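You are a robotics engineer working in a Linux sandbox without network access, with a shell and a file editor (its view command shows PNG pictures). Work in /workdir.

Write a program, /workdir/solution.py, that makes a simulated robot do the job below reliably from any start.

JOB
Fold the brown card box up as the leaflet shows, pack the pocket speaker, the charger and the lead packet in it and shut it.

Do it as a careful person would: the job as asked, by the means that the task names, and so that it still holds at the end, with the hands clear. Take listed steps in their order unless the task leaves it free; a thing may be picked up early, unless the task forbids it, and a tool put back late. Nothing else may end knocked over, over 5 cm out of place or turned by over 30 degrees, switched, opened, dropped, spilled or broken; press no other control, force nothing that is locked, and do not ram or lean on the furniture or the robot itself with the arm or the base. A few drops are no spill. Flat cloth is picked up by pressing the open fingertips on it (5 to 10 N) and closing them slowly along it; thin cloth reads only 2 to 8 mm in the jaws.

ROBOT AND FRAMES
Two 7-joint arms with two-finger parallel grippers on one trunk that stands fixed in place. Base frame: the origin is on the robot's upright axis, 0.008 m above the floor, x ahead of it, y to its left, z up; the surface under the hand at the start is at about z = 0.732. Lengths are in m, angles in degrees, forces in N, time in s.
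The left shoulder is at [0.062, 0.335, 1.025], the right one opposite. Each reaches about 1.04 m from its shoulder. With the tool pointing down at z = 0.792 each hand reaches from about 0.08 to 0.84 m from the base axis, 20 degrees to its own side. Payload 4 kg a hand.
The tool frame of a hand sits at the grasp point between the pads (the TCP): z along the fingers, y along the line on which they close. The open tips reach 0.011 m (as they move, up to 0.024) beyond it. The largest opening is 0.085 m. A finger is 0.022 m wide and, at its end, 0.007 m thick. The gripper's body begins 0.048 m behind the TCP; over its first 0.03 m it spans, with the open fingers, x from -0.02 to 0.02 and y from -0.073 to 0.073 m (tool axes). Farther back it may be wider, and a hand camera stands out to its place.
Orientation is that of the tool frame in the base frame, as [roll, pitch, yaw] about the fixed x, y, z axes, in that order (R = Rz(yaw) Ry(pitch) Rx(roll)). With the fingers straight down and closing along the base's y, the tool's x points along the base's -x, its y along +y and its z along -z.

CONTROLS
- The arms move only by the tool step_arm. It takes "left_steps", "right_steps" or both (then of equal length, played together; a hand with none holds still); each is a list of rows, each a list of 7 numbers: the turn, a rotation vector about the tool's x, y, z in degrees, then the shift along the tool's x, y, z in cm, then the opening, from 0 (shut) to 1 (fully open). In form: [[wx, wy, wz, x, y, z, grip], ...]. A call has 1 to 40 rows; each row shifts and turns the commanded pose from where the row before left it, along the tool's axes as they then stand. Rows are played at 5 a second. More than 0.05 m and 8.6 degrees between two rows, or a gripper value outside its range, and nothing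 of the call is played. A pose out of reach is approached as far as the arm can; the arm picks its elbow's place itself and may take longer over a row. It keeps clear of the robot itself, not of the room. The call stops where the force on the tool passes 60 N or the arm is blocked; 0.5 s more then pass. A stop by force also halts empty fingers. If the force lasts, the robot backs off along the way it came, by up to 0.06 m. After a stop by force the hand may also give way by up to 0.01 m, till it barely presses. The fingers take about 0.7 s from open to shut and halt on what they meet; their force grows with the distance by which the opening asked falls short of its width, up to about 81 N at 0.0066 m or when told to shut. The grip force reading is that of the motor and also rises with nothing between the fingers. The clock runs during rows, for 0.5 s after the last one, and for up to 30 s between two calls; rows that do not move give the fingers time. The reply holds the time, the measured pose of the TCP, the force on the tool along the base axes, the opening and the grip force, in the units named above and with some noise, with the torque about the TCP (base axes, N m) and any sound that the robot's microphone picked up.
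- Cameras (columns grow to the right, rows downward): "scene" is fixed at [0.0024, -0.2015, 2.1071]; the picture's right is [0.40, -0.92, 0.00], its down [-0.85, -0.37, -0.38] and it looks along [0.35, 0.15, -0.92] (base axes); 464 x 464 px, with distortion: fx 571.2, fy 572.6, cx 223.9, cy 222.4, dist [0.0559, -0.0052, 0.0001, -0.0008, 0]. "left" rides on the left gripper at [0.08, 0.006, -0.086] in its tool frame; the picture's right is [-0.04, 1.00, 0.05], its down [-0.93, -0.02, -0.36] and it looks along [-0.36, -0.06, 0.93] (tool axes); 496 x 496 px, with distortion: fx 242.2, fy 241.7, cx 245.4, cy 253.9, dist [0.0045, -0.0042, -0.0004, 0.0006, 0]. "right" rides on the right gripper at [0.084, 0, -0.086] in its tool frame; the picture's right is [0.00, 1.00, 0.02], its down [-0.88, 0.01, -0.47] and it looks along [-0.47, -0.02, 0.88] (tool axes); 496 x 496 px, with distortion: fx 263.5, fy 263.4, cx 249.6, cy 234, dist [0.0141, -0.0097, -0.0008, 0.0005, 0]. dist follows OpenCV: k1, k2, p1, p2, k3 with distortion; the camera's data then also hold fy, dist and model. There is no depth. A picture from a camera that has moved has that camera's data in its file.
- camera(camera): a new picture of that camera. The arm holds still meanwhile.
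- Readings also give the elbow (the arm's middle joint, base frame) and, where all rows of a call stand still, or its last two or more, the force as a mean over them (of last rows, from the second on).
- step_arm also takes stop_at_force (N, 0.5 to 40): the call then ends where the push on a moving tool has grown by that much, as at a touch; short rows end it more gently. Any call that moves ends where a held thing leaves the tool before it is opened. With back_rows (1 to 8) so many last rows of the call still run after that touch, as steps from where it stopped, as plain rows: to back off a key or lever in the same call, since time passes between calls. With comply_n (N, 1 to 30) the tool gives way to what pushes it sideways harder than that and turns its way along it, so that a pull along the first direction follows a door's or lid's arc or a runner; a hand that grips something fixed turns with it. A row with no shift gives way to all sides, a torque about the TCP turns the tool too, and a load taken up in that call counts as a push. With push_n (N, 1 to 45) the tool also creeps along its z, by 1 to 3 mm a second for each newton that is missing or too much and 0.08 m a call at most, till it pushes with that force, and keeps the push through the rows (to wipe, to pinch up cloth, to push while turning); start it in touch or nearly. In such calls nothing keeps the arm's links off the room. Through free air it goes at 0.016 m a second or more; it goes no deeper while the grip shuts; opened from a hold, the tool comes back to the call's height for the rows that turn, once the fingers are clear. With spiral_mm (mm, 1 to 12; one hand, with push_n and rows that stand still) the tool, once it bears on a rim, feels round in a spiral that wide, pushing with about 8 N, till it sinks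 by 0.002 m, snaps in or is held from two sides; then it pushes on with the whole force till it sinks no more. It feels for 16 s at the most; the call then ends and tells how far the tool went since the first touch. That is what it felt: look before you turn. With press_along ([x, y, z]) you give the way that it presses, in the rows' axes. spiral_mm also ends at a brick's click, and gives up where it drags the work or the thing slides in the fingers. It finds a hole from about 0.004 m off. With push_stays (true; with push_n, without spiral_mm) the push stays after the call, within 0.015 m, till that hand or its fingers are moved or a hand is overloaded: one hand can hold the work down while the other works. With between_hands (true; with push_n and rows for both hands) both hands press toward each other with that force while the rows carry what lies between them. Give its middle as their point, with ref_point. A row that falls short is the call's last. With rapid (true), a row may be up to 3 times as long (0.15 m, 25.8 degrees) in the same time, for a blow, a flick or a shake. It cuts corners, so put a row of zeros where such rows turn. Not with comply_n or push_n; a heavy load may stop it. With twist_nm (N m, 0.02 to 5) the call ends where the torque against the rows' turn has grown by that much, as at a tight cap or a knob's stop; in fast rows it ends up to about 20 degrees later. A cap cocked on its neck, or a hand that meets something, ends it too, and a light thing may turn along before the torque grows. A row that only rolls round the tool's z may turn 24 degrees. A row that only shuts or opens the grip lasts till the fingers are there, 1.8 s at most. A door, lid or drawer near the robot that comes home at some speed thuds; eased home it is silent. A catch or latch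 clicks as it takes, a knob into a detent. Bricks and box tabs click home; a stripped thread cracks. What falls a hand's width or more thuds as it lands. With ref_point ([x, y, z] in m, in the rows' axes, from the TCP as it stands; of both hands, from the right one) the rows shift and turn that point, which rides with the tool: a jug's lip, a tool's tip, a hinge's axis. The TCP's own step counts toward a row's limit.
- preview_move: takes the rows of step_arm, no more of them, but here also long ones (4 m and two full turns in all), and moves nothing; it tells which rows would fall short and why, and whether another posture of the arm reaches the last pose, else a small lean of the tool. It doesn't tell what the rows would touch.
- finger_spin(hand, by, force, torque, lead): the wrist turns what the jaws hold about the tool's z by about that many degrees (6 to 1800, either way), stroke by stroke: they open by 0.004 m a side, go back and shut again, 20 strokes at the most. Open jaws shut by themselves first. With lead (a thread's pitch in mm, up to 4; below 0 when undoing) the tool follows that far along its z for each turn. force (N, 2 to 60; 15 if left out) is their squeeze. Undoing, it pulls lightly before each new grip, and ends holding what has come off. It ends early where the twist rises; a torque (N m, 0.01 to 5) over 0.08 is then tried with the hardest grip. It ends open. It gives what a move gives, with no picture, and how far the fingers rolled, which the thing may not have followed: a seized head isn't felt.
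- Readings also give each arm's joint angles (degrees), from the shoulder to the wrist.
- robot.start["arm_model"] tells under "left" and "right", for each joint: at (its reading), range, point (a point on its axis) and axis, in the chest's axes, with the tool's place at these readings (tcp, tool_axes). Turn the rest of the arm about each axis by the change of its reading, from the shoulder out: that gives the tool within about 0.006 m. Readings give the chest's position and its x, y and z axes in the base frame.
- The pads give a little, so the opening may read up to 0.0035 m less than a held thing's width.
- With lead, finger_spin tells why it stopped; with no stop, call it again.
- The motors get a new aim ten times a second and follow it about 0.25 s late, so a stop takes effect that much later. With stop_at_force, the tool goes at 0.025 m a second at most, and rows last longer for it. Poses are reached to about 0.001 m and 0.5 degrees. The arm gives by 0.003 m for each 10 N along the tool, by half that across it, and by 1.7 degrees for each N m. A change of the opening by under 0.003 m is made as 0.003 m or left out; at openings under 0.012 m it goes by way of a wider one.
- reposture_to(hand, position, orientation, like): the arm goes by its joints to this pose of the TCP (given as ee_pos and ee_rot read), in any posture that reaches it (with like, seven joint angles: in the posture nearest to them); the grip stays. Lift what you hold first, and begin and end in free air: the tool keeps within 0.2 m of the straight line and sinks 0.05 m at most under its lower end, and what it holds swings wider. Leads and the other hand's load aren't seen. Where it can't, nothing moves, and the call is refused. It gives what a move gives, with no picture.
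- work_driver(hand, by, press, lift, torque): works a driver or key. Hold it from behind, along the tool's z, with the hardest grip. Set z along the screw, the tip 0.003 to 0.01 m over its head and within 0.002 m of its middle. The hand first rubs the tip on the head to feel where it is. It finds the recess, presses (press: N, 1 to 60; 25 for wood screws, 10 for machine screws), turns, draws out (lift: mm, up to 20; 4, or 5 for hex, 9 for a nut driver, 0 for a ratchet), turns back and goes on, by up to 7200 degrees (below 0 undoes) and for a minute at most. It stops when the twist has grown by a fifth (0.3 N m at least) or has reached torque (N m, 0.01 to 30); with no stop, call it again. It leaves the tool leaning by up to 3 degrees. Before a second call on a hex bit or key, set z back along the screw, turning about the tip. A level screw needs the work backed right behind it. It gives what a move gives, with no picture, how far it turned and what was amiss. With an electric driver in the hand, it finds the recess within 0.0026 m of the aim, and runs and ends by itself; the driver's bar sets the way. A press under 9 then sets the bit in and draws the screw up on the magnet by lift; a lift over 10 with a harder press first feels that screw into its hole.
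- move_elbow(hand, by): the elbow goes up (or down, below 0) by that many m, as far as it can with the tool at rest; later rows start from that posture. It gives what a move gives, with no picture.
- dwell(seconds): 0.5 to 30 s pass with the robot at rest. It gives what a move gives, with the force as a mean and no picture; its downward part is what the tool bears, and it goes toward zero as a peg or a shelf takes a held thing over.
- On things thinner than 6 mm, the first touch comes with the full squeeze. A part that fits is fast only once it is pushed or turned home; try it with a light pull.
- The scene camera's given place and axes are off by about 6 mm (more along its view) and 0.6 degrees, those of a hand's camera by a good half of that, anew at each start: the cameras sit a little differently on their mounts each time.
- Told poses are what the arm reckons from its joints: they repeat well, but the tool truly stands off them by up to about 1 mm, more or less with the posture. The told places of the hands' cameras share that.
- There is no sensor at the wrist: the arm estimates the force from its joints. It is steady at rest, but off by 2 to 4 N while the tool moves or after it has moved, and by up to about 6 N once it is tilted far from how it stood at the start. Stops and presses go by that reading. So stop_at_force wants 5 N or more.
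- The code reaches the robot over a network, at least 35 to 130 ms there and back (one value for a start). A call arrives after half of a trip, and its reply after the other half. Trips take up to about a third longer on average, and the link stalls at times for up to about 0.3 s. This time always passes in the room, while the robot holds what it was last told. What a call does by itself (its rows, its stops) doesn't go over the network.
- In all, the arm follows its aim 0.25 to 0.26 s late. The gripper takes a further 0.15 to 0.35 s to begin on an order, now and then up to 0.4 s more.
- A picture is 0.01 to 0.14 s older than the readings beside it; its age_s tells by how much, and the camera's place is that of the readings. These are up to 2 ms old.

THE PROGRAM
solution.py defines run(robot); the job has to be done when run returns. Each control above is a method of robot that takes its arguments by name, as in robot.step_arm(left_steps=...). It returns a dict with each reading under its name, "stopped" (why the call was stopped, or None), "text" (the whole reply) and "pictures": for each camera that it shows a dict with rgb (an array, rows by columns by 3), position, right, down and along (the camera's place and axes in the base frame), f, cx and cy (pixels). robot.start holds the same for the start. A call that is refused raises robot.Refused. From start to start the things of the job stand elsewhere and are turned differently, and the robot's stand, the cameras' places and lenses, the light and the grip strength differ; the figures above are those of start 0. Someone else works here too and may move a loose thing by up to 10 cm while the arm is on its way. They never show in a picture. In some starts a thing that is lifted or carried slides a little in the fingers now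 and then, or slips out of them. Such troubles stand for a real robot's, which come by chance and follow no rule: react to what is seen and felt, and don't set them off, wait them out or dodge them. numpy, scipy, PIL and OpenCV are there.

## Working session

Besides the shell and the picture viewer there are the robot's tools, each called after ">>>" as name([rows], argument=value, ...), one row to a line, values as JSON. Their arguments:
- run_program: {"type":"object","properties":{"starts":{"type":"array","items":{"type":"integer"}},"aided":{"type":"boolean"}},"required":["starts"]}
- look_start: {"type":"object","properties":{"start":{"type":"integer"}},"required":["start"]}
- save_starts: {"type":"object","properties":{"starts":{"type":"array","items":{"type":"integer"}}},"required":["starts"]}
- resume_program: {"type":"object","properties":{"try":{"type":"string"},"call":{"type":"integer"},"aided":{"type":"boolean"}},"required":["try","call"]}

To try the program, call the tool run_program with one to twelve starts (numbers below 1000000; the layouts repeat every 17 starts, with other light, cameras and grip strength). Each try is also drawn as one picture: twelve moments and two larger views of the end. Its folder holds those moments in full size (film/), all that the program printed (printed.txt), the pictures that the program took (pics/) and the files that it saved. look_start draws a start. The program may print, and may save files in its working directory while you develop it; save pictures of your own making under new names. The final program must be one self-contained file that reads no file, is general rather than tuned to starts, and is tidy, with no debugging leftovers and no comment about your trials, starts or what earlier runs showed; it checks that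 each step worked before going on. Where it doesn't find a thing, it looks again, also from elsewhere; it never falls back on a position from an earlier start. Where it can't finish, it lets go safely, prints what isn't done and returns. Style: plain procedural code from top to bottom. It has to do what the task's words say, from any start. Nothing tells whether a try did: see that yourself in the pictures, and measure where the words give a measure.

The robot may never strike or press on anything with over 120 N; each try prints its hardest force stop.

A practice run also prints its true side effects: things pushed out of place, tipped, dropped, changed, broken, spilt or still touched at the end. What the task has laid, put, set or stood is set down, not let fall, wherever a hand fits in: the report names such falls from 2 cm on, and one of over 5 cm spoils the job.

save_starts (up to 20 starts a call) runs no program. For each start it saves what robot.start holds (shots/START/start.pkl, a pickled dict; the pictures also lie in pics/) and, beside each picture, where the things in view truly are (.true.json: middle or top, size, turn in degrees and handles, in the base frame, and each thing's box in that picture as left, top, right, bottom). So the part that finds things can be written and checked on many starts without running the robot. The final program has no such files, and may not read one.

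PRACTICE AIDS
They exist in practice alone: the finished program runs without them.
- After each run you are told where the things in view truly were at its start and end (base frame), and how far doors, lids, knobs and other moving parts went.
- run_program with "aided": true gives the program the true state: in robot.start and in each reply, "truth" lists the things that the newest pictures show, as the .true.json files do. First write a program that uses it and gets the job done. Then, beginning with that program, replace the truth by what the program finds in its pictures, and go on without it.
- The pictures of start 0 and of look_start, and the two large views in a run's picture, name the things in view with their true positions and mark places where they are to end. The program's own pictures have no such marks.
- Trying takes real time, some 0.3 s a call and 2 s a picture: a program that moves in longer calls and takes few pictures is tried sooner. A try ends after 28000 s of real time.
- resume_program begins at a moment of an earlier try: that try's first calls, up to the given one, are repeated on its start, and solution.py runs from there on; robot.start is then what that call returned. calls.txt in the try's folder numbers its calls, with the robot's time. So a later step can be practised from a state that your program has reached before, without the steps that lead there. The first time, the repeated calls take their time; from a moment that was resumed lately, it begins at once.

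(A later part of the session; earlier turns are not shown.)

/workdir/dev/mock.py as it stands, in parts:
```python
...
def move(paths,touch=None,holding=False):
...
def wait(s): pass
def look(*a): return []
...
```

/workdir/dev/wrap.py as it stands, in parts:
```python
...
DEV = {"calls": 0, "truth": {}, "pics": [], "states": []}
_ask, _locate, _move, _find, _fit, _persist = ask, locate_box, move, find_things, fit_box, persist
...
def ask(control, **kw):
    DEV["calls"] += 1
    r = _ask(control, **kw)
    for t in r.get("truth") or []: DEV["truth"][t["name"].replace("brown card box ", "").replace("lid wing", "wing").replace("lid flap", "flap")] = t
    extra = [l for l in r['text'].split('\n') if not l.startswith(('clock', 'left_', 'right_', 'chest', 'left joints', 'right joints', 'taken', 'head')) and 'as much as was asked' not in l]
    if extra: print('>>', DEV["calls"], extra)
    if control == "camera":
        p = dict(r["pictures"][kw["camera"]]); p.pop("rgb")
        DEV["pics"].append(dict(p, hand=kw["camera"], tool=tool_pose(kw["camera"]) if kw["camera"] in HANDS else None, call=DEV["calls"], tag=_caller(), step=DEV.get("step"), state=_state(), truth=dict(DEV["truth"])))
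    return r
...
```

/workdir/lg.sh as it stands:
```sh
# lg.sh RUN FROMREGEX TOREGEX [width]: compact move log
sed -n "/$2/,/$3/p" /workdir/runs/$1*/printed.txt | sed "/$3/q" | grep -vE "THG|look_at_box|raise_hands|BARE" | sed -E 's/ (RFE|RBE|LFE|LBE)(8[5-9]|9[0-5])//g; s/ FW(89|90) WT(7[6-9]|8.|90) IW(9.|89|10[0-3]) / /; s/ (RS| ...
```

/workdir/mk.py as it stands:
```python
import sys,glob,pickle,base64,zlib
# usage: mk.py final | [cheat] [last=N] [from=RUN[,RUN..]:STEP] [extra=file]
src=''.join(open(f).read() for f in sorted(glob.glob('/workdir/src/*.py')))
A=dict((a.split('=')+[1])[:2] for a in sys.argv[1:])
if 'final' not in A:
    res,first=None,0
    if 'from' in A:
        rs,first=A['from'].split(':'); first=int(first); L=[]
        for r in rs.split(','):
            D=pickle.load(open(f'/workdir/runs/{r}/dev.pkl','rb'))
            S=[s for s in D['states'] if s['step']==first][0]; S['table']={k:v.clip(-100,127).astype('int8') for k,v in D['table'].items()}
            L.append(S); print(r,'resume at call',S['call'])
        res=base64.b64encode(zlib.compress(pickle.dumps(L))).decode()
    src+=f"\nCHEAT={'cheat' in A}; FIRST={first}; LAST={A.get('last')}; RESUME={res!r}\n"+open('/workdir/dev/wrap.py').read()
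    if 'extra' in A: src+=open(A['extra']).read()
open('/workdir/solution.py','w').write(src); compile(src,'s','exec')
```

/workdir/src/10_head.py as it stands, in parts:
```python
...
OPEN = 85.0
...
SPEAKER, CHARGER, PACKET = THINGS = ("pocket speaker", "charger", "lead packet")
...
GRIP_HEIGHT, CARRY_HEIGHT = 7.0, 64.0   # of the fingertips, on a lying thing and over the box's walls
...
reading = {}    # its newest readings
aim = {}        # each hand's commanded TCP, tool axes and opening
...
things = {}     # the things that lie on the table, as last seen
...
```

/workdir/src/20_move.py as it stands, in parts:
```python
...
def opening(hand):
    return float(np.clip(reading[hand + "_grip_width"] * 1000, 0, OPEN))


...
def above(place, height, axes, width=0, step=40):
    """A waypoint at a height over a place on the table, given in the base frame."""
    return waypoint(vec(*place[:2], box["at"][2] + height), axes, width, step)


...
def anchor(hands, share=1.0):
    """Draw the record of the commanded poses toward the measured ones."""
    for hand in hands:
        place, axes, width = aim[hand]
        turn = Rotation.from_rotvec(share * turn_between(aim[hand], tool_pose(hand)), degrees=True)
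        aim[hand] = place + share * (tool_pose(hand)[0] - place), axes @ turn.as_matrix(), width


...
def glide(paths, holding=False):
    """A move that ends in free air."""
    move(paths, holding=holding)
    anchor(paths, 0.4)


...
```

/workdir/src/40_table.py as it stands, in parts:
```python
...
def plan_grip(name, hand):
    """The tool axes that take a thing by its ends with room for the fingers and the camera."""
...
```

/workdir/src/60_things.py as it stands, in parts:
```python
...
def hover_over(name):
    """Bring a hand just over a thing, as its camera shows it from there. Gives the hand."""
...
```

```bash
cd /workdir && sed -i "s/'taken', 'head'))/'taken', 'head', 'stops so far'))/" dev/wrap.py && sed -i 's/grep -vE "THG|/grep -vE "stops so far|THG|/' lg.sh; for r in 056_start56 056_start58 056_start62 056_start65 056_start52 056_start49 056_start61; do echo "## $r"; sed -n '/step 10/,/step 11/p' runs/$r/printed.txt | grep -E "THG" | tail -3 | head -1 | grep -oE "lea [^|]*"; sed -n '/step 10/,/step 11/p' runs/$r/printed.txt | grep -E "pick_up|>>" | sed -E 's/.*(w[0-9.]+\/[0-9]+).*/\1/; s/>> [0-9]+ .*(crack|left the).*/\1/' | tr '\n' ' '; echo; done
```

```text
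## 056_start56
lea 327 -302 34x53 e 1.6 1.0 l-4.8 a-0
w73.2/0 w73.2/0 w65.1/0 w64.0/0 w62.9/0 w60.8/0 w59.9/0 w58.9/0 w57.5/1 crack w50.5/21 left the w55.6/0 w68.3/0 w68.3/0 w60.5/0 w59.1/0 w57.5/0 w56.4/0 w55.6/0 w53.7/0 w52.4/0 w52.1/2 w51.3/7 w51.3/7 
## 056_start58
lea 464 484 37x65 e 3.8 -1.9 l0.6 a-1
w76.5/0 w76.5/0 w67.7/0 w66.6/0 w65.6/0 w63.9/1 left the w62.6/0 w61.5/0 w59.5/0 w59.2/1 w58.5/8 w58.5/8 
## 056_start62
lea 571 -104 35x58 e -0.1 1.3 l1.2 a-1
w70.5/0 w70.5/0 w62.3/0 w60.4/0 w59.3/0 w58.3/0 w57.2/2 left the w56.0/0 w54.0/0 w53.2/1 w52.8/8 w52.8/7 
## 056_start65
lea 425 -333 32x56 e 1.2 -1.1 l-1.5 a0
w67.3/0 w66.8/0 w59.2/0 w58.0/0 w56.5/2 left the w55.5/0 w53.5/0 w52.7/1 w52.5/9 w52.5/9 
## 056_start52
lea 572 320 39x67 e 1.5 -0.7 l3.1 a0
w78.1/0 w78.1/0 w70.0/0 w68.0/0 w67.1/0 w66.0/0 w64.9/0 w63.1/2 left the w62.5/0 w60.5/0 w60.1/2 w59.6/6 w59.6/6 
## 056_start49
lea 398 356 32x57 e 0.7 0.8 l0.6 a-0
w68.5/0 w68.5/0 w60.3/0 w59.2/0 w57.3/0 w56.0/0 w55.6/2 w55.2/10 w55.2/9 
## 056_start61
lea 447 -255 36x61 e -1.2 1.1 l0.9 a-1
w72.8/0 w72.8/0 w64.0/0 w62.8/0 w61.6/0 w60.8/0 w59.6/4 w59.2/11 w59.2/12 
```

```bash
cd /workdir; for r in $(ls runs | grep -E '^(052|053|049|050|051)'); do s=$(sed -n '/step 10/,/step 11/p' runs/$r/printed.txt | grep -E "pick_up|>>" | sed -E 's/.*(w[0-9.]+\/[0-9]+).*/\1/; s/>> [0-9]+ .*(crack|left the).*/\1/' | tail -n +3| tr '\n' ' '); [ -n "$s" ] && echo "$r $s"; done; grep -E "^ *33[3-6]" runs/056_start62/calls.txt | cut -c1-300
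```

```text
049_start8 w66.0/0 w65.1/0 w63.9/0 w62.0/0 w61.1/0 w60.1/0 w58.0/0 w57.3/0 w56.1/0 w53.9/0 w53.3/0 w52.4/0 w50.5/0 w49.3/0 w48.4/0 w47.1/0 w75.3/0 w75.3/0 w67.3/0 w65.1/0 w64.5/0 w63.2/0 w62.3/4 w62.0/6 w62.0/6 
052_start34 w63.1/0 w61.2/0 w60.0/0 w59.3/0 w57.8/1 w57.4/4 w56.6/7 w56.6/8 
052_start36 w66.2/0 w65.1/0 w64.4/0 w62.5/0 w62.2/2 w61.4/6 w61.4/6 
052_start37 w66.4/0 w65.2/0 w64.4/1 w62.4/0 w61.6/1 left the w61.2/9 w61.2/9 
052_start38 w62.4/0 w61.1/0 w59.2/0 w58.4/0 w57.3/1 left the w56.8/5 w56.8/5 
052_start40 w65.2/0 w64.4/0 w62.4/0 w61.2/0 w60.4/1 w60.0/5 w60.0/5 
052_start43 w60.9/0 w58.8/0 w58.0/0 w56.7/0 w56.1/4 w55.6/7 w55.6/8 
052_start47 w75.2/0 w75.2/0 w67.2/0 w65.2/0 w64.4/0 w62.9/1 w62.4/3 w62.4/9 w62.4/9 
333 646.3 s step_arm
334 648.3 s step_arm
335 651.2 s step_arm
336 652.0 s step_arm
```

```bash
cd /workdir && cat > tmp/x3.py <<'EOF'
def pack(name):
    hand = hover_over(name)
    place, axes = things[name]["at"], plan_grip(name, hand)
    width = min(things[name]["length"] + 13, OPEN)
    glide({hand: [above(place, 45, axes, width), above(place, 32, axes, width, 6)]})
    def rows(ws):
        r = _ask("step_arm", **{hand + "_steps": [[0, 0, 0, 0, 0, 0, w / 85] for w in ws]}); return r
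    for up in (7, 12):
        out = []
        for k in range(14):
            w = 62 - 0.3 * k
            rows([w + up] * 4 + [w] * 5); out.append(opening(hand) - w)
        print('x up', up, np.array(out))
    out = []
    for k in range(14):
        w = 62 - 0.3 * k
        rows([w + 3.3]); rows([w]); rows([w]); out.append(opening(hand) - w)
    print('x single', np.array(out), reading['clock'])
    out = []
    for k in range(10):
        rows([w]); out.append(opening(hand) - w)
    print('x noise', np.array(out), reading['clock'])
    move({hand: [above(place, 32, axes, width, 5)] * 4 + [above(place, GRIP_HEIGHT, axes, width, 5)]})
    r = _ask("finger_spin", hand=hand, by=-40, force=5, lead=-1)
    print('x spin', [l for l in r['text'].split('\n') if not l.startswith(('left', 'chest'))])
    wait(1); print('x', opening(hand), reading[hand + '_grasp_force'])
    anchor([hand]); w = opening(hand) - 0.3
    aim[hand] = (*aim[hand][:2], w)
    move({hand: [above(place, 30, aim[hand][1], w, 5)]}); wait(1); print('x', opening(hand), reading[hand + '_grasp_force'], DEV['truth'][name])
EOF
python3 mk.py from=056_start62:10 last=11 extra=tmp/x3.py
```

```text
056_start62 resume at call 319
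```

>>> resume_program(try="056_start62", call=319, aided=true)

```text
start 62: the simulator could not run this start; take another
```

```bash
cd /workdir && grep -E "^(x|>>|Tr|  File|[A-Za-z]+Error)" runs/057*/printed.txt | cut -c1-600
```

```text
(no output)
```

```bash
cd /workdir && ls runs | tail -3; ls runs/057* 2>/dev/null; python3 mk.py from=056_start62,056_start65:10 last=11 extra=tmp/x3.py; for r in 056_start58; do grep -E "== step|pick_up|THG" runs/$r/printed.txt | head -30 | cut -c1-120; done
```

```text
056_start62
056_start65
057_start62
printed.txt
solution.py
056_start62 resume at call 319
056_start65 resume at call 314
== step 0 survey () call 0 t=0
THG 18 | cha 252 335 35x46 e 4.8 -0.2 l-3.8 a-2 | poc 463 -222 58x58 e 1.4 -1.3 l-0.3 a0 | lea 464 433 39x66 e 1.5 -2.4 
== step 1 bring_blank () call 18 t=40
THG 22 | cha 251 335 35x46 e 4.1 -0.3 l-3.7 a-1
THG 25 | lea 465 434 37x64 e 3.4 -0.8 l0.3 a0
THG 27 | lea 467 434 36x63 e 5.1 -1.4 l-1.5 a-0
. 28 54 pick_up:914 L[276 -120 32] e[-0 -0 0] F[-1 -0 0] w76.5/0 |  err[0.3 0.4 0.5 0.1] t0
. 29 56 pick_up:915 L[277 -120 8] e[-1 0 -0] F[1 1 0] w76.5/0 |  err[0.3 0.4 0.5 0.1] t0
. 30 58 pick_up:923 L[277 -120 7] e[-1 -0 -0] F[0 1 -0] w67.3/0 |  err[0.3 0.4 0.5 0.1] t0
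. 31 60 pick_up:923 L[277 -120 7] e[-1 -0 -0] F[-1 1 -1] w66.3/0 |  err[0.3 0.4 0.5 0.1] t0
. 32 62 pick_up:923 L[276 -120 7] e[-0 0 -0] F[-1 1 -0] w64.3/0 |  err[0.3 0.4 0.5 0.1] t0
. 33 64 pick_up:923 L[276 -120 7] e[-0 -0 -0] F[0 1 -0] w63.6/2 |  err[0.3 0.4 0.5 0.1] t0
. 34 66 pick_up:923 L[276 -120 8] e[-1 -0 -0] F[-1 1 -1] w63.6/6 |  err[0.3 0.4 0.5 0.1] t0
. 35 67 pick_up:925 L[277 -120 39] e[-1 -1 -1] F[1 -0 0] w63.6/6 |  err[0.3 0.4 0.5 0.1] t0
THG 39 | lea 464 484 37x64 e 4.3 -1.9 l-0.2 a1
THG 43 | cha 250 336 35x48 e 3.0 0.6 l-1.7 a0
THG 45 | cha 252 337 34x48 e 5.5 1.8 l-2.3 a-3
. 46 81 pick_up:914 L[234 111 31] e[-1 0 1] F[-1 -0 0] w61.2/0 |  err[0.3 0.4 0.5 0.1] t0
. 47 82 pick_up:915 L[234 111 8] e[-0 0 -1] F[-0 -0 3] w61.2/0 |  err[0.3 0.4 0.5 0.1] t0
. 48 84 pick_up:923 L[234 111 7] e[-0 0 -0] F[-1 0 0] w52.0/0 |  err[0.3 0.4 0.5 0.1] t0
. 49 86 pick_up:923 L[234 111 7] e[-0 0 -0] F[-1 1 0] w51.7/2 |  err[0.3 0.4 0.5 0.1] t0
. 52 92 pick_up:923 L[234 111 8] e[-0 0 1] F[-2 1 -0] w59.5/0 |  err[0.3 0.4 0.5 0.1] t0
. 53 94 pick_up:923 L[233 112 7] e[0 -1 0] F[-1 1 1] w51.7/12 |  err[0.3 0.4 0.5 0.1] t0
. 54 96 pick_up:923 L[233 112 7] e[0 -1 0] F[-1 1 0] w51.7/22 |  err[0.3 0.4 0.5 0.1] t0
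. 55 97 pick_up:925 L[234 111 38] e[0 -0 1] F[-1 -0 -0] w51.7/22 |  err[0.3 0.4 0.5 0.1] t0
THG 59 | cha 320 466 34x48 e 4.2 1.4 l-2.3 a0
THG 63
THG 75 | cha 320 465 36x47 e 4.1 -0.4 l-3.2 a0
THG 88 | cha 321 465 36x46 e 4.6 -0.3 l-3.8 a0
== step 2 fold_side ('right',) call 88 t=172
```

```bash
cd /workdir && head -c 600 runs/057*/printed.txt
```

```text
(no output)
```

>>> resume_program(try="056_start65", call=314, aided=true)

```text
start 65: the program ran to its end; ended at 633 s after 27 calls; force stops 0; side effects: lead packet broken; picture: runs/058_start65/film.png
truly, at the start (base frame, m): brown card box middle [0.548, -0.146, 0.742], turned -83.0 degrees; pocket speaker middle [0.374, 0.043, 0.75], turned 81.0 degrees; brown card box inside top [0.55, -0.145, 0.743], turned -83.0 degrees; charger middle [0.539, 0.088, 0.75], turned 34.0 degrees; lead packet middle [0.424, -0.332, 0.749], turned 0.0 degrees; leaflet middle [0.589, -0.573, 0.873], turned -106.0 degrees; brown card box left front ear middle [0.454, -0.047, 0.742], turned to -0.0 degrees (shut 90.0, open 0.0); brown card box right front ear middle [0.479, -0.263, 0.742], turned to -0.0 degrees (shut 90.0, open 0.0); brown card box right side middle [0.561, -0.254, 0.742], turned to 0.0 degrees (shut 90.0, open 0.0); brown card box left side middle [0.535, -0.037, 0.742], turned to 0.0 degrees (shut 90.0, open 0.0); brown card box right back ear middle [0.639, -0.245, 0.742], turned to 0.0 degrees (shut 90.0, open 0.0); brown card box left back ear middle [0.613, -0.028, 0.742], turned to 0.0 degrees (shut 90.0, open 0.0); brown card box front wall middle [0.469, -0.155, 0.742], turned to -0.0 degrees (shut 90.0, open 0.0); brown card box wall top middle [0.443, -0.158,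 0.742], turned to -0.0 degrees (shut 90.0, open 0.0); brown card box inner wall middle [0.418, -0.161, 0.742], turned to 0.0 degrees (shut 90.0, open 0.0); brown card box right lid wing middle [0.714, -0.225, 0.742], turned to 0.0 degrees (shut 90.0, open 0.0)
truly, at the end (base frame, m): brown card box middle [0.469, -0.013, 0.742], turned -87.0 degrees; pocket speaker middle [0.471, 0.029, 0.753], turned 54.0 degrees; brown card box inside top [0.47, -0.013, 0.743], turned -87.0 degrees; charger middle [0.473, -0.068, 0.753], turned 93.0 degrees; lead packet middle [0.472, -0.021, 0.752], turned -88.0 degrees; brown card box left lid wing middle [0.601, 0.074, 0.802], turned to 91.8 degrees (shut 90.0, open 0.0); brown card box right side middle [0.473, -0.1, 0.764], turned to 89.2 degrees (shut 90.0, open 0.0); brown card box right lid wing middle [0.609, -0.089, 0.802], turned to 90.6 degrees (shut 90.0, open 0.0); brown card box left side middle [0.464, 0.073, 0.764], turned to 89.2 degrees (shut 90.0, open 0.0); brown card box right back ear middle [0.525, -0.072, 0.764], turned to 89.3 degrees (shut 90.0, open 0.0); brown card box left back ear middle [0.519, 0.05, 0.764], turned to 89.2 degrees (shut 90.0, open 0.0); brown card box wall top middle [0.415, -0.016, 0.787], turned to 85.3 degrees (shut 90.0, open 0.0); brown card box inner wall middle [0.419, -0.016, 0.765], turned to 93.8 degrees (shut 90.0, open 0.0); brown card box lid flap middle [0.654, -0.005, 0.829], turned to 68.1 degrees (shut 90.0, open 0.0); brown card box lid middle [0.611, -0.007, 0.787], turned to 0.4 degrees (shut 90.0, open 0.0); brown card box front wall middle [0.412, -0.016, 0.764], turned to 89.4 degrees (shut 90.0, open 0.0)
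truly, parts that move: brown card box left front ear turns from 90 (shut) to 0 (open) degrees: -0 at the start, -2.4 to 152.7 on the way, 89.6 at the end; brown card box right front ear turns from 90 (shut) to 0 (open) degrees: -0 at the start, -2.8 to 153.1 on the way, 89.6 at the end; brown card box right side turns from 90 (shut) to 0 (open) degrees: 0 at the start, 0 to 135.7 on the way, 89.2 at the end; brown card box left side turns from 90 (shut) to 0 (open) degrees: 0 at the start, 0 to 135.6 on the way, 89.2 at the end; brown card box right back ear turns from 90 (shut) to 0 (open) degrees: 0 at the start, -2.7 to 153.7 on the way, 89.3 at the end; brown card box left back ear turns from 90 (shut) to 0 (open) degrees: 0 at the start, -2.4 to 153.1 on the way, 89.2 at the end; brown card box front wall turns from 90 (shut) to 0 (open) degrees: -0 at the start, -0 to 90.6 on the way, 89.4 at the end; brown card box wall top turns from 90 (shut) to 0 (open) degrees: -0 at the start, -0 to 97.5 on the way, 85.3 at the end
```

```bash
cd /workdir && grep -E "^(x|>>|Tr|  File|[A-Za-z]+Error)" runs/058*/printed.txt | cut -c1-600
```

```text
>> 328 ['heard: crack', 'stopped in row 7 (right hand): the held thing left the tool; the commanded pose is now the measured one']
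```

```bash
cd /workdir && sed -i 's/^def pack(name)/def pick_up(name)/' tmp/x3.py && echo "    raise RuntimeError('done')" >> tmp/x3.py && python3 mk.py from=056_start65:10 last=11 extra=tmp/x3.py
```

```text
056_start65 resume at call 314
```

>>> resume_program(try="056_start65", call=314, aided=true)

```text
start 65: the program ran to its end; ended at 753 s after 94 calls; force stops 0; side effects: lead packet broken; the hand isn't clear of lead packet; picture: runs/059_start65/film.png
truly, at the start (base frame, m): brown card box middle [0.548, -0.146, 0.742], turned -83.0 degrees; pocket speaker middle [0.374, 0.043, 0.75], turned 81.0 degrees; brown card box inside top [0.55, -0.145, 0.743], turned -83.0 degrees; charger middle [0.539, 0.088, 0.75], turned 34.0 degrees; lead packet middle [0.424, -0.332, 0.749], turned 0.0 degrees; leaflet middle [0.589, -0.573, 0.873], turned -106.0 degrees; brown card box left front ear middle [0.454, -0.047, 0.742], turned to -0.0 degrees (shut 90.0, open 0.0); brown card box right front ear middle [0.479, -0.263, 0.742], turned to -0.0 degrees (shut 90.0, open 0.0); brown card box right side middle [0.561, -0.254, 0.742], turned to 0.0 degrees (shut 90.0, open 0.0); brown card box left side middle [0.535, -0.037, 0.742], turned to 0.0 degrees (shut 90.0, open 0.0); brown card box right back ear middle [0.639, -0.245, 0.742], turned to 0.0 degrees (shut 90.0, open 0.0); brown card box left back ear middle [0.613, -0.028, 0.742], turned to 0.0 degrees (shut 90.0, open 0.0); brown card box front wall middle [0.469, -0.155, 0.742], turned to -0.0 degrees (shut 90.0, open 0.0); brown card box wall top middle [0.443, -0.158, 0.742], turned to -0.0 degrees (shut 90.0, open 0.0); brown card box inner wall middle [0.418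, -0.161, 0.742], turned to 0.0 degrees (shut 90.0, open 0.0); brown card box right lid wing middle [0.714, -0.225, 0.742], turned to 0.0 degrees (shut 90.0, open 0.0)
truly, at the end (base frame, m): brown card box middle [0.469, -0.013, 0.742], turned -87.0 degrees; pocket speaker middle [0.471, 0.029, 0.753], turned 54.0 degrees; brown card box inside top [0.47, -0.013, 0.743], turned -87.0 degrees; charger middle [0.473, -0.068, 0.753], turned 93.0 degrees; lead packet middle [0.424, -0.336, 0.749], turned 40.0 degrees; brown card box right side middle [0.473, -0.1, 0.764], turned to 89.2 degrees (shut 90.0, open 0.0); brown card box right back ear middle [0.525, -0.072, 0.764], turned to 89.3 degrees (shut 90.0, open 0.0); leaflet middle [0.589, -0.573, 0.873], turned -106.0 degrees; brown card box right lid wing middle [0.609, -0.089, 0.802], turned to 90.6 degrees (shut 90.0, open 0.0); brown card box wall top middle [0.415, -0.016, 0.787], turned to 85.3 degrees (shut 90.0, open 0.0); brown card box inner wall middle [0.419, -0.016, 0.765], turned to 93.8 degrees (shut 90.0, open 0.0); brown card box front wall middle [0.412, -0.016, 0.764], turned to 89.4 degrees (shut 90.0, open 0.0); brown card box back wall middle [0.545, -0.01, 0.752], turned to 27.5 degrees (shut 90.0, open 0.0); brown card box lid middle [0.611, -0.007, 0.787], turned to 0.4 degrees (shut 90.0, open 0.0); brown card box left back ear middle [0.519, 0.05, 0.764], turned to 89.2 degrees (shut 90.0, open 0.0); brown card box lid flap middle [0.654, -0.005, 0.829], turned to 68.1 degrees (shut 90.0, open 0.0)
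truly, parts that move: brown card box left front ear turns from 90 (shut) to 0 (open) degrees: -0 at the start, -0 to -0 on the way, -0 at the end; brown card box right front ear turns from 90 (shut) to 0 (open) degrees: -0 at the start, -0 to -0 on the way, -0 at the end; brown card box right side turns from 90 (shut) to 0 (open) degrees: 0 at the start, 0 to 89.2 on the way, 89.2 at the end; brown card box left side turns from 90 (shut) to 0 (open) degrees: 0 at the start, 0 to 89.2 on the way, 89.2 at the end; brown card box right back ear turns from 90 (shut) to 0 (open) degrees: 0 at the start, 0 to 89.3 on the way, 89.3 at the end; brown card box left back ear turns from 90 (shut) to 0 (open) degrees: 0 at the start, 0 to 89.2 on the way, 89.2 at the end; brown card box front wall turns from 90 (shut) to 0 (open) degrees: -0 at the start, -0 to 89.4 on the way, 89.4 at the end; brown card box wall top turns from 90 (shut) to 0 (open) degrees: -0 at the start, -0 to 85.3 on the way, 85.3 at the end
```

```bash
cd /workdir && grep -E "^(x|>>|[A-Za-z]+Error)" runs/059*/printed.txt | cut -c1-600
```

```text
x up 7 [ 0.   0.3  0.6 -0.4 -0.1  0.2  0.5  0.1  0.4  0.7 -0.3  0.5  0.3 -0.1]
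x up 12 [ 0.   0.3  0.6  0.1  0.4  0.7 -0.2  0.1  0.4 -0.1  0.2  0.5  0.8 -0.1]
x single [ 0.   0.3  0.6  0.1  0.4  0.7 -0.2  0.1  0.4  0.7  0.2  0.5  0.8 -0.1] 732.1
x noise [-0.1 -0.1 -0.1 -0.1 -0.1 -0.1 -0.1 -0.1 -0.1 -0.1] 739.6
x spin ['clock: 748.3', 'right_ee_pos: [0.4272, -0.3337, 0.7669]', 'right_ee_rot: [179.8, 0.0, 40.1]', 'right_force: [-0.2, -0.7, -0.3]', 'right_mean force: [-0.24, -0.68, -0.31]', 'right_wrist_torque: [0.11, 0.0, 0.14]', 'right_grip_width: 0.0587', 'right_grasp_force: 0.1', 'right_joint angles: [-5.5, 36.0, -6.6, 121.5, 10.3, 22.9, 30.7]', 'right_elbow: [0.3052, -0.3591, 1.3651]', 'heard: crack', 'fingers rolled: -40.0', 'strokes: 1']
x 58.7 0.1
x 58.7 0.1 {'name': 'lead packet', 'centre': [0.424, -0.336, 0.749], 'size': [0.032, 0.057, 0.017], 'yaw': 40.0, 'tilt': 0, 'foot_top_z': [0.74, 0.757]}
RuntimeError: done
```

```bash
cd /workdir && cat > tmp/g.py <<'EOF'
import glob,re,sys
for f in sorted(glob.glob(f'runs/{sys.argv[1]}*/printed.txt')):
    seq=[];out=[]; T=open(f).read(); mx=max(map(int,re.findall(r'w9\.\d/(\d+)',T)),default=0)
    for l in T.split('\n'):
        m=re.search(r'pick_up:\d+ .* w([\d.]+)/(\d+)',l)
        if m: seq.append((float(m[1]),int(m[2])))
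        elif seq and l.startswith('>>'):
            if 'crack' in l: seq.append('C')
            elif 'left the' in l: seq.append('L')
        elif seq:
            i=next((k for k,s in enumerate(seq) if isinstance(s,str) or s[1]>0),len(seq))
            out.append(' '.join(s if isinstance(s,str) else f'{s[0]}/{s[1]}' for s in seq[i-1:-1])); seq=[]
    print(f[14:16],mx,' | '.join(out))
EOF
python3 tmp/g.py 056; python3 tmp/g.py 052
```

```text
49 88 46.3/0 46.1/3 45.6/24 | 56.4/0 55.6/5 55.2/11 | 55.6/0 55.6/21 | 46.1/0 46.1/2 45.6/12 45.6/30 | 56.0/0 55.6/2 55.2/10
50 51  | 44.1/0 43.7/1 43.7/18 | 55.1/0 55.1/4 55.1/17 | 56.2/0 55.1/3 55.1/17 | 44.1/0 43.7/1 43.7/18 | 64.2/0 63.8/1 63.1/6
52 42 51.3/0 49.9/2 49.9/20 | 65.1/0 63.6/1 63.1/1 62.7/6 | 51.3/0 50.4/1 50.4/20 | 46.0/0 45.5/6 45.5/20 | 64.9/0 63.1/2 L 62.5/0 60.5/0 60.1/2 59.6/6
56 60 47.3/0 45.9/2 45.9/17 | 54.3/0 54.0/6 54.0/16 54.0/23 | 54.3/0 54.3/42 L | 55.1/0 54.3/1 54.0/2 54.3/17 | 46.4/0 45.9/2 45.9/16 | 58.9/0 57.5/1 C 50.5/21 L | 52.4/0 52.1/2 51.3/7
58 77 64.3/0 63.6/2 63.6/6 | 52.0/0 51.7/2 L L 59.5/0 51.7/12 51.7/22 | 56.4/0 56.1/4 56.1/20 | 50.3/0 49.6/5 49.6/13 49.6/22 | 65.6/0 63.9/1 C 62.6/0 61.5/0 59.5/0 59.2/1 58.5/8
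59 70 63.4/0 62.7/2 62.4/8 | 57.1/0 56.4/1 56.1/18 L | 56.4/0 56.1/4 56.1/19 | 43.9/0 43.6/17 | 63.4/0 62.7/2 62.4/8
61 96 57.2/0 55.2/1 54.4/0 53.2/0 51.2/0 50.4/1 48.8/0 48.8/5 48.8/23 | 45.2/0 44.0/5 44.0/23 | 49.2/0 48.8/9 48.4/14 48.4/28 | 54.8/0 46.8/1 46.0/0 44.8/0 44.0/2 44.0/24 | 60.8/0 59.6/4 59.2/11
62 62 52.1/0 51.7/3 51.7/16 51.7/17 | 45.2/0 44.8/2 44.8/17 | 58.3/0 57.2/2 C 56.0/0 54.0/0 53.2/1 52.8/8
65 92 48.5/0 48.8/6 48.5/14 48.5/35 | 60.0/0 52.0/1 50.5/0 49.3/0 48.5/0 48.5/23 | 49.3/0 48.8/8 48.5/14 48.5/30 | 48.5/0 48.5/3 48.5/24 | 58.0/0 56.5/2 C 55.5/0 53.5/0 52.7/1 52.5/9
34 59 44.1/0 44.1/4 44.1/16 | 55.9/0 55.9/17 | 45.6/0 44.1/1 44.1/17 | 59.3/0 57.8/1 57.4/4 56.6/7
36 40 44.8/0 44.8/2 44.8/18 | 62.9/0 62.5/1 62.2/6 | 54.0/0 53.6/2 53.6/18 | 45.1/0 44.8/2 44.8/18 | 62.5/0 62.2/2 61.4/6
37 91 56.4/0 55.2/5 55.2/21 | 62.4/0 61.6/1 61.2/10 61.2/11 | 63.2/0 61.6/1 61.6/6 | 55.6/0 55.2/86 L | 56.4/0 55.2/4 55.2/21 | 44.4/0 43.2/1 42.8/9 42.8/16 42.8/35 | 65.2/0 64.4/1 62.4/0 61.6/1 L 61.2/9
38 43 57.3/0 56.8/5 56.3/11 | 48.3/0 48.3/21 | 49.9/0 49.9/21 | 49.3/0 48.3/4 48.3/21 | 58.4/0 57.3/1 L 56.8/5
40 46 53.2/0 52.8/2 52.8/16 | 47.2/0 46.8/1 46.8/17 | 52.8/0 52.4/16 | 47.2/0 46.4/4 46.4/18 | 61.2/0 60.4/1 60.0/5
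43 54 49.1/0 49.1/16 | 46.0/0 45.6/2 45.6/16 45.6/16 | 57.1/0 56.5/1 55.6/5 | 50.0/0 48.7/4 49.1/16 49.1/16 48.7/21 | 46.0/0 45.6/2 45.6/15 45.6/16 | 56.7/0 56.1/4 55.6/7
46 32 43.2/0 43.2/2 43.2/17 | 50.8/0 49.1/1 49.1/30
47 66 45.6/0 44.8/6 44.8/18 | 54.0/0 53.2/1 52.4/1 51.7/5 51.2/18 | 52.8/0 51.9/1 51.7/6 51.7/18 | 45.2/0 44.8/6 44.8/18 |  | 64.4/0 62.9/1 62.4/3 62.4/9
```

```bash
cd /workdir && cat > tmp/x3.py <<'EOF'
def pick_up(name):
  for name in (CHARGER, PACKET):
    hand = hover_over(name)
    place, axes = things[name]["at"], plan_grip(name, hand)
    width = min(things[name]["length"] + 13, OPEN)
    glide({hand: [above(place, 45, axes, width), above(place, 32, axes, width, 6), above(place, GRIP_HEIGHT, axes, width, 5)]})
    def rows(ws):
        t = reading['clock']
        r = _ask("step_arm", **{hand + "_steps": [[0, 0, 0, 0, 0, 0, w / 85.3] for w in ws]})
        return f"{opening(hand):.1f}/{reading[hand + '_grasp_force']:.0f}" + 'C' * ('crack' in r['text']) + 'L' * ('left the' in r['text']) + (f"({reading['clock'] - t:.1f})" if reading['clock'] - t > len(ws) * .2 + .9 else '')
    def B(w): a = rows([w + 5] * 2); return a * ('L' in a or '(' in a) + '>' + rows([w] * 2)
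    def A(w): return rows([w + 7] * 3 + [w] * 4)
    w = round(things[name]["length"] + 6); out = []
    while reading[hand + '_grasp_force'] < 3:
        w -= 1; out.append(f'{w}:' + B(w))
    print('x', name, *out)
    if name == CHARGER:
        print('x A', *[A(w + k % 2) for k in range(24)])
    print('x B', *[B(w + k % 2) for k in range(24)])
    if name == PACKET:
        print('x B', *[B(w - 1 + k % 2) for k in range(16)])
        print('x B', *[B(w - 2 + k % 2) for k in range(8)])
        print('x B', *[B(w - 3 + k % 2) for k in range(4)])
    rows([width] * 4); glide({hand: [above(place, 100, axes, width, 15)]})
  raise RuntimeError('done')
EOF
python3 mk.py from=056_start65:9 last=11 extra=tmp/x3.py
```

```text
056_start65 resume at call 290
```

>>> resume_program(try="056_start65", call=290, aided=true)

```text
start 65: the program ran to its end; ended at 885 s after 230 calls; force stops 0; side effects: lead packet broken; picture: runs/060_start65/film.png
truly, at the start (base frame, m): brown card box middle [0.548, -0.146, 0.742], turned -83.0 degrees; pocket speaker middle [0.374, 0.043, 0.75], turned 81.0 degrees; brown card box inside top [0.55, -0.145, 0.743], turned -83.0 degrees; charger middle [0.539, 0.088, 0.75], turned 34.0 degrees; lead packet middle [0.424, -0.332, 0.749], turned 0.0 degrees; leaflet middle [0.589, -0.573, 0.873], turned -106.0 degrees; brown card box left front ear middle [0.454, -0.047, 0.742], turned to -0.0 degrees (shut 90.0, open 0.0); brown card box right front ear middle [0.479, -0.263, 0.742], turned to -0.0 degrees (shut 90.0, open 0.0); brown card box right side middle [0.561, -0.254, 0.742], turned to 0.0 degrees (shut 90.0, open 0.0); brown card box left side middle [0.535, -0.037, 0.742], turned to 0.0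 degrees (shut 90.0, open 0.0); brown card box right back ear middle [0.639, -0.245, 0.742], turned to 0.0 degrees (shut 90.0, open 0.0); brown card box left back ear middle [0.613, -0.028, 0.742], turned to 0.0 degrees (shut 90.0, open 0.0); brown card box front wall middle [0.469, -0.155, 0.742], turned to -0.0 degrees (shut 90.0, open 0.0); brown card box wall top middle [0.443, -0.158, 0.742], turned to -0.0 degrees (shut 90.0, open 0.0); brown card box inner wall middle [0.418, -0.161, 0.742], turned to 0.0 degrees (shut 90.0, open 0.0); brown card box right lid wing middle [0.714, -0.225, 0.742], turned to 0.0 degrees (shut 90.0, open 0.0)
truly, at the end (base frame, m): brown card box middle [0.469, -0.013, 0.742], turned -87.0 degrees; pocket speaker middle [0.471, 0.029, 0.753], turned 54.0 degrees; brown card box inside top [0.47, -0.013, 0.743], turned -87.0 degrees; charger middle [0.569, 0.209, 0.75], turned 34.0 degrees; lead packet middle [0.423, -0.334, 0.749], turned 0.0 degrees; brown card box right side middle [0.473, -0.1, 0.764], turned to 89.2 degrees (shut 90.0, open 0.0); leaflet middle [0.589, -0.573, 0.873], turned -106.0 degrees; brown card box right back ear middle [0.525, -0.072, 0.764], turned to 89.3 degrees (shut 90.0, open 0.0); brown card box right lid wing middle [0.609, -0.089, 0.802], turned to 90.6 degrees (shut 90.0, open 0.0); brown card box wall top middle [0.415, -0.016, 0.787], turned to 85.3 degrees (shut 90.0, open 0.0); brown card box inner wall middle [0.419, -0.016, 0.765], turned to 93.8 degrees (shut 90.0, open 0.0); brown card box front wall middle [0.412, -0.016, 0.764], turned to 89.4 degrees (shut 90.0, open 0.0); brown card box back wall middle [0.545, -0.01, 0.752], turned to 27.5 degrees (shut 90.0, open 0.0); brown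 card box lid middle [0.611, -0.007, 0.787], turned to 0.4 degrees (shut 90.0, open 0.0); brown card box lid flap middle [0.654, -0.005, 0.829], turned to 68.1 degrees (shut 90.0, open 0.0); brown card box left back ear middle [0.519, 0.05, 0.764], turned to 89.2 degrees (shut 90.0, open 0.0)
truly, parts that move: brown card box left front ear turns from 90 (shut) to 0 (open) degrees: -0 at the start, -2.4 to 152.7 on the way, 89.6 at the end; brown card box right front ear turns from 90 (shut) to 0 (open) degrees: -0 at the start, -2.8 to 153.1 on the way, 89.6 at the end; brown card box right side turns from 90 (shut) to 0 (open) degrees: 0 at the start, 0 to 135.7 on the way, 89.2 at the end; brown card box left side turns from 90 (shut) to 0 (open) degrees: 0 at the start, 0 to 135.6 on the way, 89.2 at the end; brown card box right back ear turns from 90 (shut) to 0 (open) degrees: 0 at the start, -2.7 to 153.7 on the way, 89.3 at the end; brown card box left back ear turns from 90 (shut) to 0 (open) degrees: 0 at the start, -2.4 to 153.1 on the way, 89.2 at the end; brown card box front wall turns from 90 (shut) to 0 (open) degrees: -0 at the start, -0 to 90.6 on the way, 89.4 at the end; brown card box wall top turns from 90 (shut) to 0 (open) degrees: -0 at the start, -0 to 97.5 on the way, 85.3 at the end
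```

```bash
cd /workdir && grep -E "^(x|>>|[A-Za-z]+Error)" runs/060*/printed.txt | cut -c1-700
```

```text
x charger 52:56.5/0(1.5)>52.0/0 51:56.0/0(1.5)>51.2/0(1.3) 50:>50.0/0 49:>49.3/0 48:>48.5/1(1.3) 47:52.5/1(1.5)>48.5/7L(2.4)
x A 48.5/8(2.7) 48.5/2(2.8) 48.5/7(2.7) 48.5/2(2.4) 48.5/6(2.7) 48.5/2(2.8) 48.5/7(2.6) 48.5/2(2.7) 55.3/2L(3.2) 48.5/1(2.8) 48.5/7(2.7) 48.5/2(2.6) 48.5/7(2.5) 48.5/2(2.8) 48.5/7(2.7) 48.5/2(2.6) 48.5/7(2.5) 48.5/2(2.7) 48.5/6(2.4) 48.5/2(2.6) 48.5/6(2.7) 48.5/2(2.6) 48.5/7(2.7) 48.5/2(2.6)
x B 52.0/0(1.4)>48.5/6(1.4) 52.7/0(1.3)>48.5/2(1.4) 52.0/0(1.4)>48.5/7 >48.5/2(1.4) 52.0/0(1.4)>48.5/7(1.4) >48.5/2(1.4) 52.0/0(1.4)>48.5/9L(2.2) >48.5/2 >48.5/6(1.3) 52.7/0(1.4)>48.5/2 52.0/0(1.5)>48.5/6(1.3) 52.7/0(1.4)>48.5/2 52.0/0(1.5)>48.5/7(1.3) >48.5/2 >48.5/6 52.7/0(1.4)>48.5/3 52.0/0(1.4)>48.5/7 52.7/0(1.4)>48.5/2 52.0/0(1.5)>48.5/7 >48.5/2(1.4) >48.5/7 52.7/0(1.3)>48.5/2(1.4) 52.0/0(1.4)>48.5/7(1.4) 52.7/0(1.3)>48.5/2
x lead packet 59:64.0/0(1.5)>58.7/0 58:>58.0/0 57:>56.8/1 56:>56.5/2(1.4) 55:>55.3/1CL(2.0) 54:>54.0/0(1.4) 53:>53.2/0(1.3) 52:>52.7/2 51:56.5/0(1.4)>58.7/2L(2.1) 50:54.8/0(1.3)>49.5/0 49:53.5/0(1.4)>49.5/3
x B 54.5/0(1.4)>49.5/2 55.5/0(1.4)>50.5/0(1.3) >49.5/5 >50.0/0 >49.5/2(1.7) >50.5/0 >49.5/1 54.5/0(1.4)>49.5/1 53.5/0(1.4)>49.5/4(1.3) >50.0/0(1.3) >49.5/2 55.5/0(1.4)>50.5/0(1.3) >49.5/1 >49.5/0 >49.5/4 >50.0/0 >49.5/2 >50.5/0(1.4) >49.5/2(1.3) >49.5/1(1.4) 53.5/0(1.3)>49.5/6(1.4) >50.0/0(1.4) 54.0/1(1.4)>49.5/2(1.4) >50.5/0
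x B >57.5/0L(1.8) 54.0/0(1.4)>49.3/0 >48.5/1(1.3) >49.3/0(1.3) 53.2/0(1.5)>48.5/0 >49.3/0(1.4) >48.5/1 54.0/0(1.4)>49.3/0(1.3) >48.5/0 54.5/0(1.4)>49.3/0(1.3) 53.2/0(1.5)>48.5/0 >49.3/0 >48.5/1 >49.5/0(1.3) 53.2/0(1.5)>48.5/0 54.5/0(1.4)>49.5/0(1.3)
x B 52.5/0(1.5)>48.0/3 >48.5/2 52.0/0(1.5)>53.5/2L(1.9) 53.2/0(1.4)>48.5/0(1.4) >47.3/0(1.4) >48.5/0(1.3) 52.5/0(1.5)>47.3/0(1.4) >48.5/0
x B >46.7/3 51.5/0(1.4)>46.7/2(1.3) >46.5/5(1.3) >47.3/0(1.3)
RuntimeError: done
```

```bash
cd /workdir
cat > tmp/x3.py <<'EOF'
def pick_up(name):
  for name in (CHARGER, PACKET):
    hand = hover_over(name)
    place, axes = things[name]["at"], plan_grip(name, hand)
    width = min(things[name]["length"] + 13, OPEN)
    glide({hand: [above(place, 45, axes, width), above(place, 32, axes, width, 6), above(place, GRIP_HEIGHT, axes, width, 5)]})
    def rows(ws, j=0, dz=0):
        t = reading['clock']
        r = _ask("step_arm", **{hand + "_steps": [[0, 0, 0, j * (-1) ** i, 0, dz, w / 85.3] for i, w in enumerate(ws)]})
        return f"{opening(hand):.1f}/{reading[hand + '_grasp_force']:.1f}" + 'C' * ('crack' in r['text']) + 'L' * ('left the' in r['text']) + (f"({reading['clock'] - t - len(ws) * .2 - .6:.1f})" if reading['clock'] - t > len(ws) * .2 + 1.2 else '')
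    def B(w): rows([w + 5] * 2); return rows([w] * 2)
    def C(w): rows([w + 5] * 2); return rows([w] * 6, .06)
    def D(w): rows([w + 5] * 2); return rows([w])
    def E(w): rows([w + 5] * 2); return rows([w] + [w + 1.2] * 5, .06)
    w = round(things[name]["length"] + 6); out = []
    while opening(hand) - w < 0.4 or not out or reading[hand + '_grasp_force'] < 0.7:
        w -= 1; out.append(f'{w}:' + B(w))
    print('x', name, *out)
    if name == CHARGER:
        for P in (C, D, E):
            for ww in (47, 46): print('x', P.__name__, ww, *[P(ww).replace('48.5/', '') for k in range(14)])
    else:
        wait(1); f0 = reading[hand + '_force'][2]
        for k in range(5):
            a = rows([w] * 3, 0, -.5); wait(1); f = reading[hand + '_force'][2]; b = rows([w] * 8, 2.5); look([hand]); T = DEV['truth'][name]
            c = rows([w] * 3, 0, .5)
            print('x lift', w, a, b, c, round(f - f0, 2), T['centre'], T['tilt'])
            w = opening(hand) - 0.8; print('x', B(w))
    rows([width] * 4); glide({hand: [above(place, 100, axes, width, 15)]})
  raise RuntimeError('done')
EOF
python3 mk.py from=056_start65:9 last=11 extra=tmp/x3.py
```

```text
056_start65 resume at call 290
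```

>>> resume_program(try="056_start65", call=290, aided=true)

```text
start 65: the program ran to its end; ended at 906 s after 244 calls; force stops 0; side effects: none; picture: runs/061_start65/film.png
truly, at the start (base frame, m): brown card box middle [0.548, -0.146, 0.742], turned -83.0 degrees; pocket speaker middle [0.374, 0.043, 0.75], turned 81.0 degrees; brown card box inside top [0.55, -0.145, 0.743], turned -83.0 degrees; charger middle [0.539, 0.088, 0.75], turned 34.0 degrees; lead packet middle [0.424, -0.332, 0.749], turned 0.0 degrees; leaflet middle [0.589, -0.573, 0.873], turned -106.0 degrees; brown card box left front ear middle [0.454, -0.047, 0.742], turned to -0.0 degrees (shut 90.0, open 0.0); brown card box right front ear middle [0.479, -0.263, 0.742], turned to -0.0 degrees (shut 90.0, open 0.0); brown card box right side middle [0.561, -0.254, 0.742], turned to 0.0 degrees (shut 90.0, open 0.0); brown card box left side middle [0.535, -0.037, 0.742], turned to 0.0 degrees (shut 90.0, open 0.0); brown card box right back ear middle [0.639, -0.245, 0.742], turned to 0.0 degrees (shut 90.0, open 0.0); brown card box left back ear middle [0.613, -0.028, 0.742], turned to 0.0 degrees (shut 90.0, open 0.0); brown card box front wall middle [0.469, -0.155, 0.742], turned to -0.0 degrees (shut 90.0, open 0.0); brown card box wall top middle [0.443, -0.158, 0.742], turned to -0.0 degrees (shut 90.0, open 0.0); brown card box inner wall middle [0.418, -0.161, 0.742], turned to 0.0 degrees (shut 90.0, open 0.0); brown card box right lid wing middle [0.714, -0.225, 0.742], turned to 0.0 degrees (shut 90.0, open 0.0)
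truly, at the end (base frame, m): brown card box middle [0.469, -0.013, 0.742], turned -87.0 degrees; pocket speaker middle [0.471, 0.029, 0.753], turned 54.0 degrees; brown card box inside top [0.47, -0.013, 0.743], turned -87.0 degrees; charger middle [0.569, 0.209, 0.75], turned 34.0 degrees; lead packet middle [0.424, -0.334, 0.749], turned 0.0 degrees; brown card box right side middle [0.473, -0.1, 0.764], turned to 89.2 degrees (shut 90.0, open 0.0); leaflet middle [0.589, -0.573, 0.873], turned -106.0 degrees; brown card box right back ear middle [0.525, -0.072, 0.764], turned to 89.3 degrees (shut 90.0, open 0.0); brown card box right lid wing middle [0.609, -0.089, 0.802], turned to 90.6 degrees (shut 90.0, open 0.0); brown card box wall top middle [0.415, -0.016, 0.787], turned to 85.3 degrees (shut 90.0, open 0.0); brown card box inner wall middle [0.419, -0.016, 0.765], turned to 93.8 degrees (shut 90.0, open 0.0); brown card box front wall middle [0.412, -0.016, 0.764], turned to 89.4 degrees (shut 90.0, open 0.0); brown card box back wall middle [0.545, -0.01, 0.752], turned to 27.5 degrees (shut 90.0, open 0.0); brown card box lid middle [0.611, -0.007, 0.787], turned to 0.4 degrees (shut 90.0, open 0.0); brown card box lid flap middle [0.654, -0.005, 0.829], turned to 68.1 degrees (shut 90.0, open 0.0); brown card box left back ear middle [0.519, 0.05, 0.764], turned to 89.2 degrees (shut 90.0, open 0.0)
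truly, parts that move: brown card box left front ear turns from 90 (shut) to 0 (open) degrees: -0 at the start, -0 to -0 on the way, -0 at the end; brown card box right front ear turns from 90 (shut) to 0 (open) degrees: -0 at the start, -0 to -0 on the way, -0 at the end; brown card box right side turns from 90 (shut) to 0 (open) degrees: 0 at the start, 0 to 89.2 on the way, 89.2 at the end; brown card box left side turns from 90 (shut) to 0 (open) degrees: 0 at the start, 0 to 89.2 on the way, 89.2 at the end; brown card box right back ear turns from 90 (shut) to 0 (open) degrees: 0 at the start, 0 to 89.3 on the way, 89.3 at the end; brown card box left back ear turns from 90 (shut) to 0 (open) degrees: 0 at the start, 0 to 89.2 on the way, 89.2 at the end; brown card box front wall turns from 90 (shut) to 0 (open) degrees: -0 at the start, -0 to 89.4 on the way, 89.4 at the end; brown card box wall top turns from 90 (shut) to 0 (open) degrees: -0 at the start, -0 to 85.3 on the way, 85.3 at the end
```

```bash
cd /workdir && grep -E "^(x|>>|[A-Za-z]+Error)" runs/061*/printed.txt | cut -c1-500
```

```text
x charger 52:52.5/0.0 51:51.2/0.1 50:50.5/0.0 49:49.3/0.0 48:48.5/0.4 47:48.5/6.2
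x C 47 8.1 8.2 9.1 9.4 9.0 8.7 8.9 8.6 9.1 8.5 9.0 9.0 9.1 9.6
x C 46 16.4 17.9 22.7 23.8 23.2 23.2 23.7 22.6 22.7 23.8 23.2 23.1 23.3 23.7
x D 47 4.3 8.0 8.4 8.9 9.3 8.7 9.0 8.9 9.1 9.0 8.9 9.4 9.2 9.5
x D 46 16.9 18.3 18.4 17.2 17.6 17.7 18.7 18.0 17.9 22.3 22.3 23.6 23.3 22.3
x E 47 4.7 22.6 4.7 7.6 8.2 22.4 4.5 8.3 8.5 9.4 8.9 9.3 9.4 9.0
x E 46 16.0 18.0 17.1 23.7 22.8 11.3 17.1 18.5 18.1 17.6 4.5 14.3 18.1 17.5
x lead packet 59:59.2/0.7 58:58.0/0.0 57:57.3/0.0 56:56.5/1.6
x lift 56 56.5/1.7 56.5/1.7 56.5/1.3 -2.9 [0.424, -0.334, 0.763] 0
x 56.5/5.1
x lift 55.7 56.5/5.3 56.5/4.4 56.5/5.1 -1.8 [0.424, -0.334, 0.763] 0
x 56.5/2.4
x lift 55.7 56.5/2.5 56.5/3.3 56.5/3.0 -3.0 [0.424, -0.333, 0.763] 0
x 56.5/1.7
x lift 55.7 56.5/1.3 56.5/1.5 56.5/1.3 -2.4 [0.424, -0.334, 0.763] 0
x 56.0/5.2
x lift 55.7 56.0/5.2 56.0/5.2 56.0/5.4 -1.6 [0.424, -0.334, 0.763] 0
x 56.0/6.3
RuntimeError: done
```

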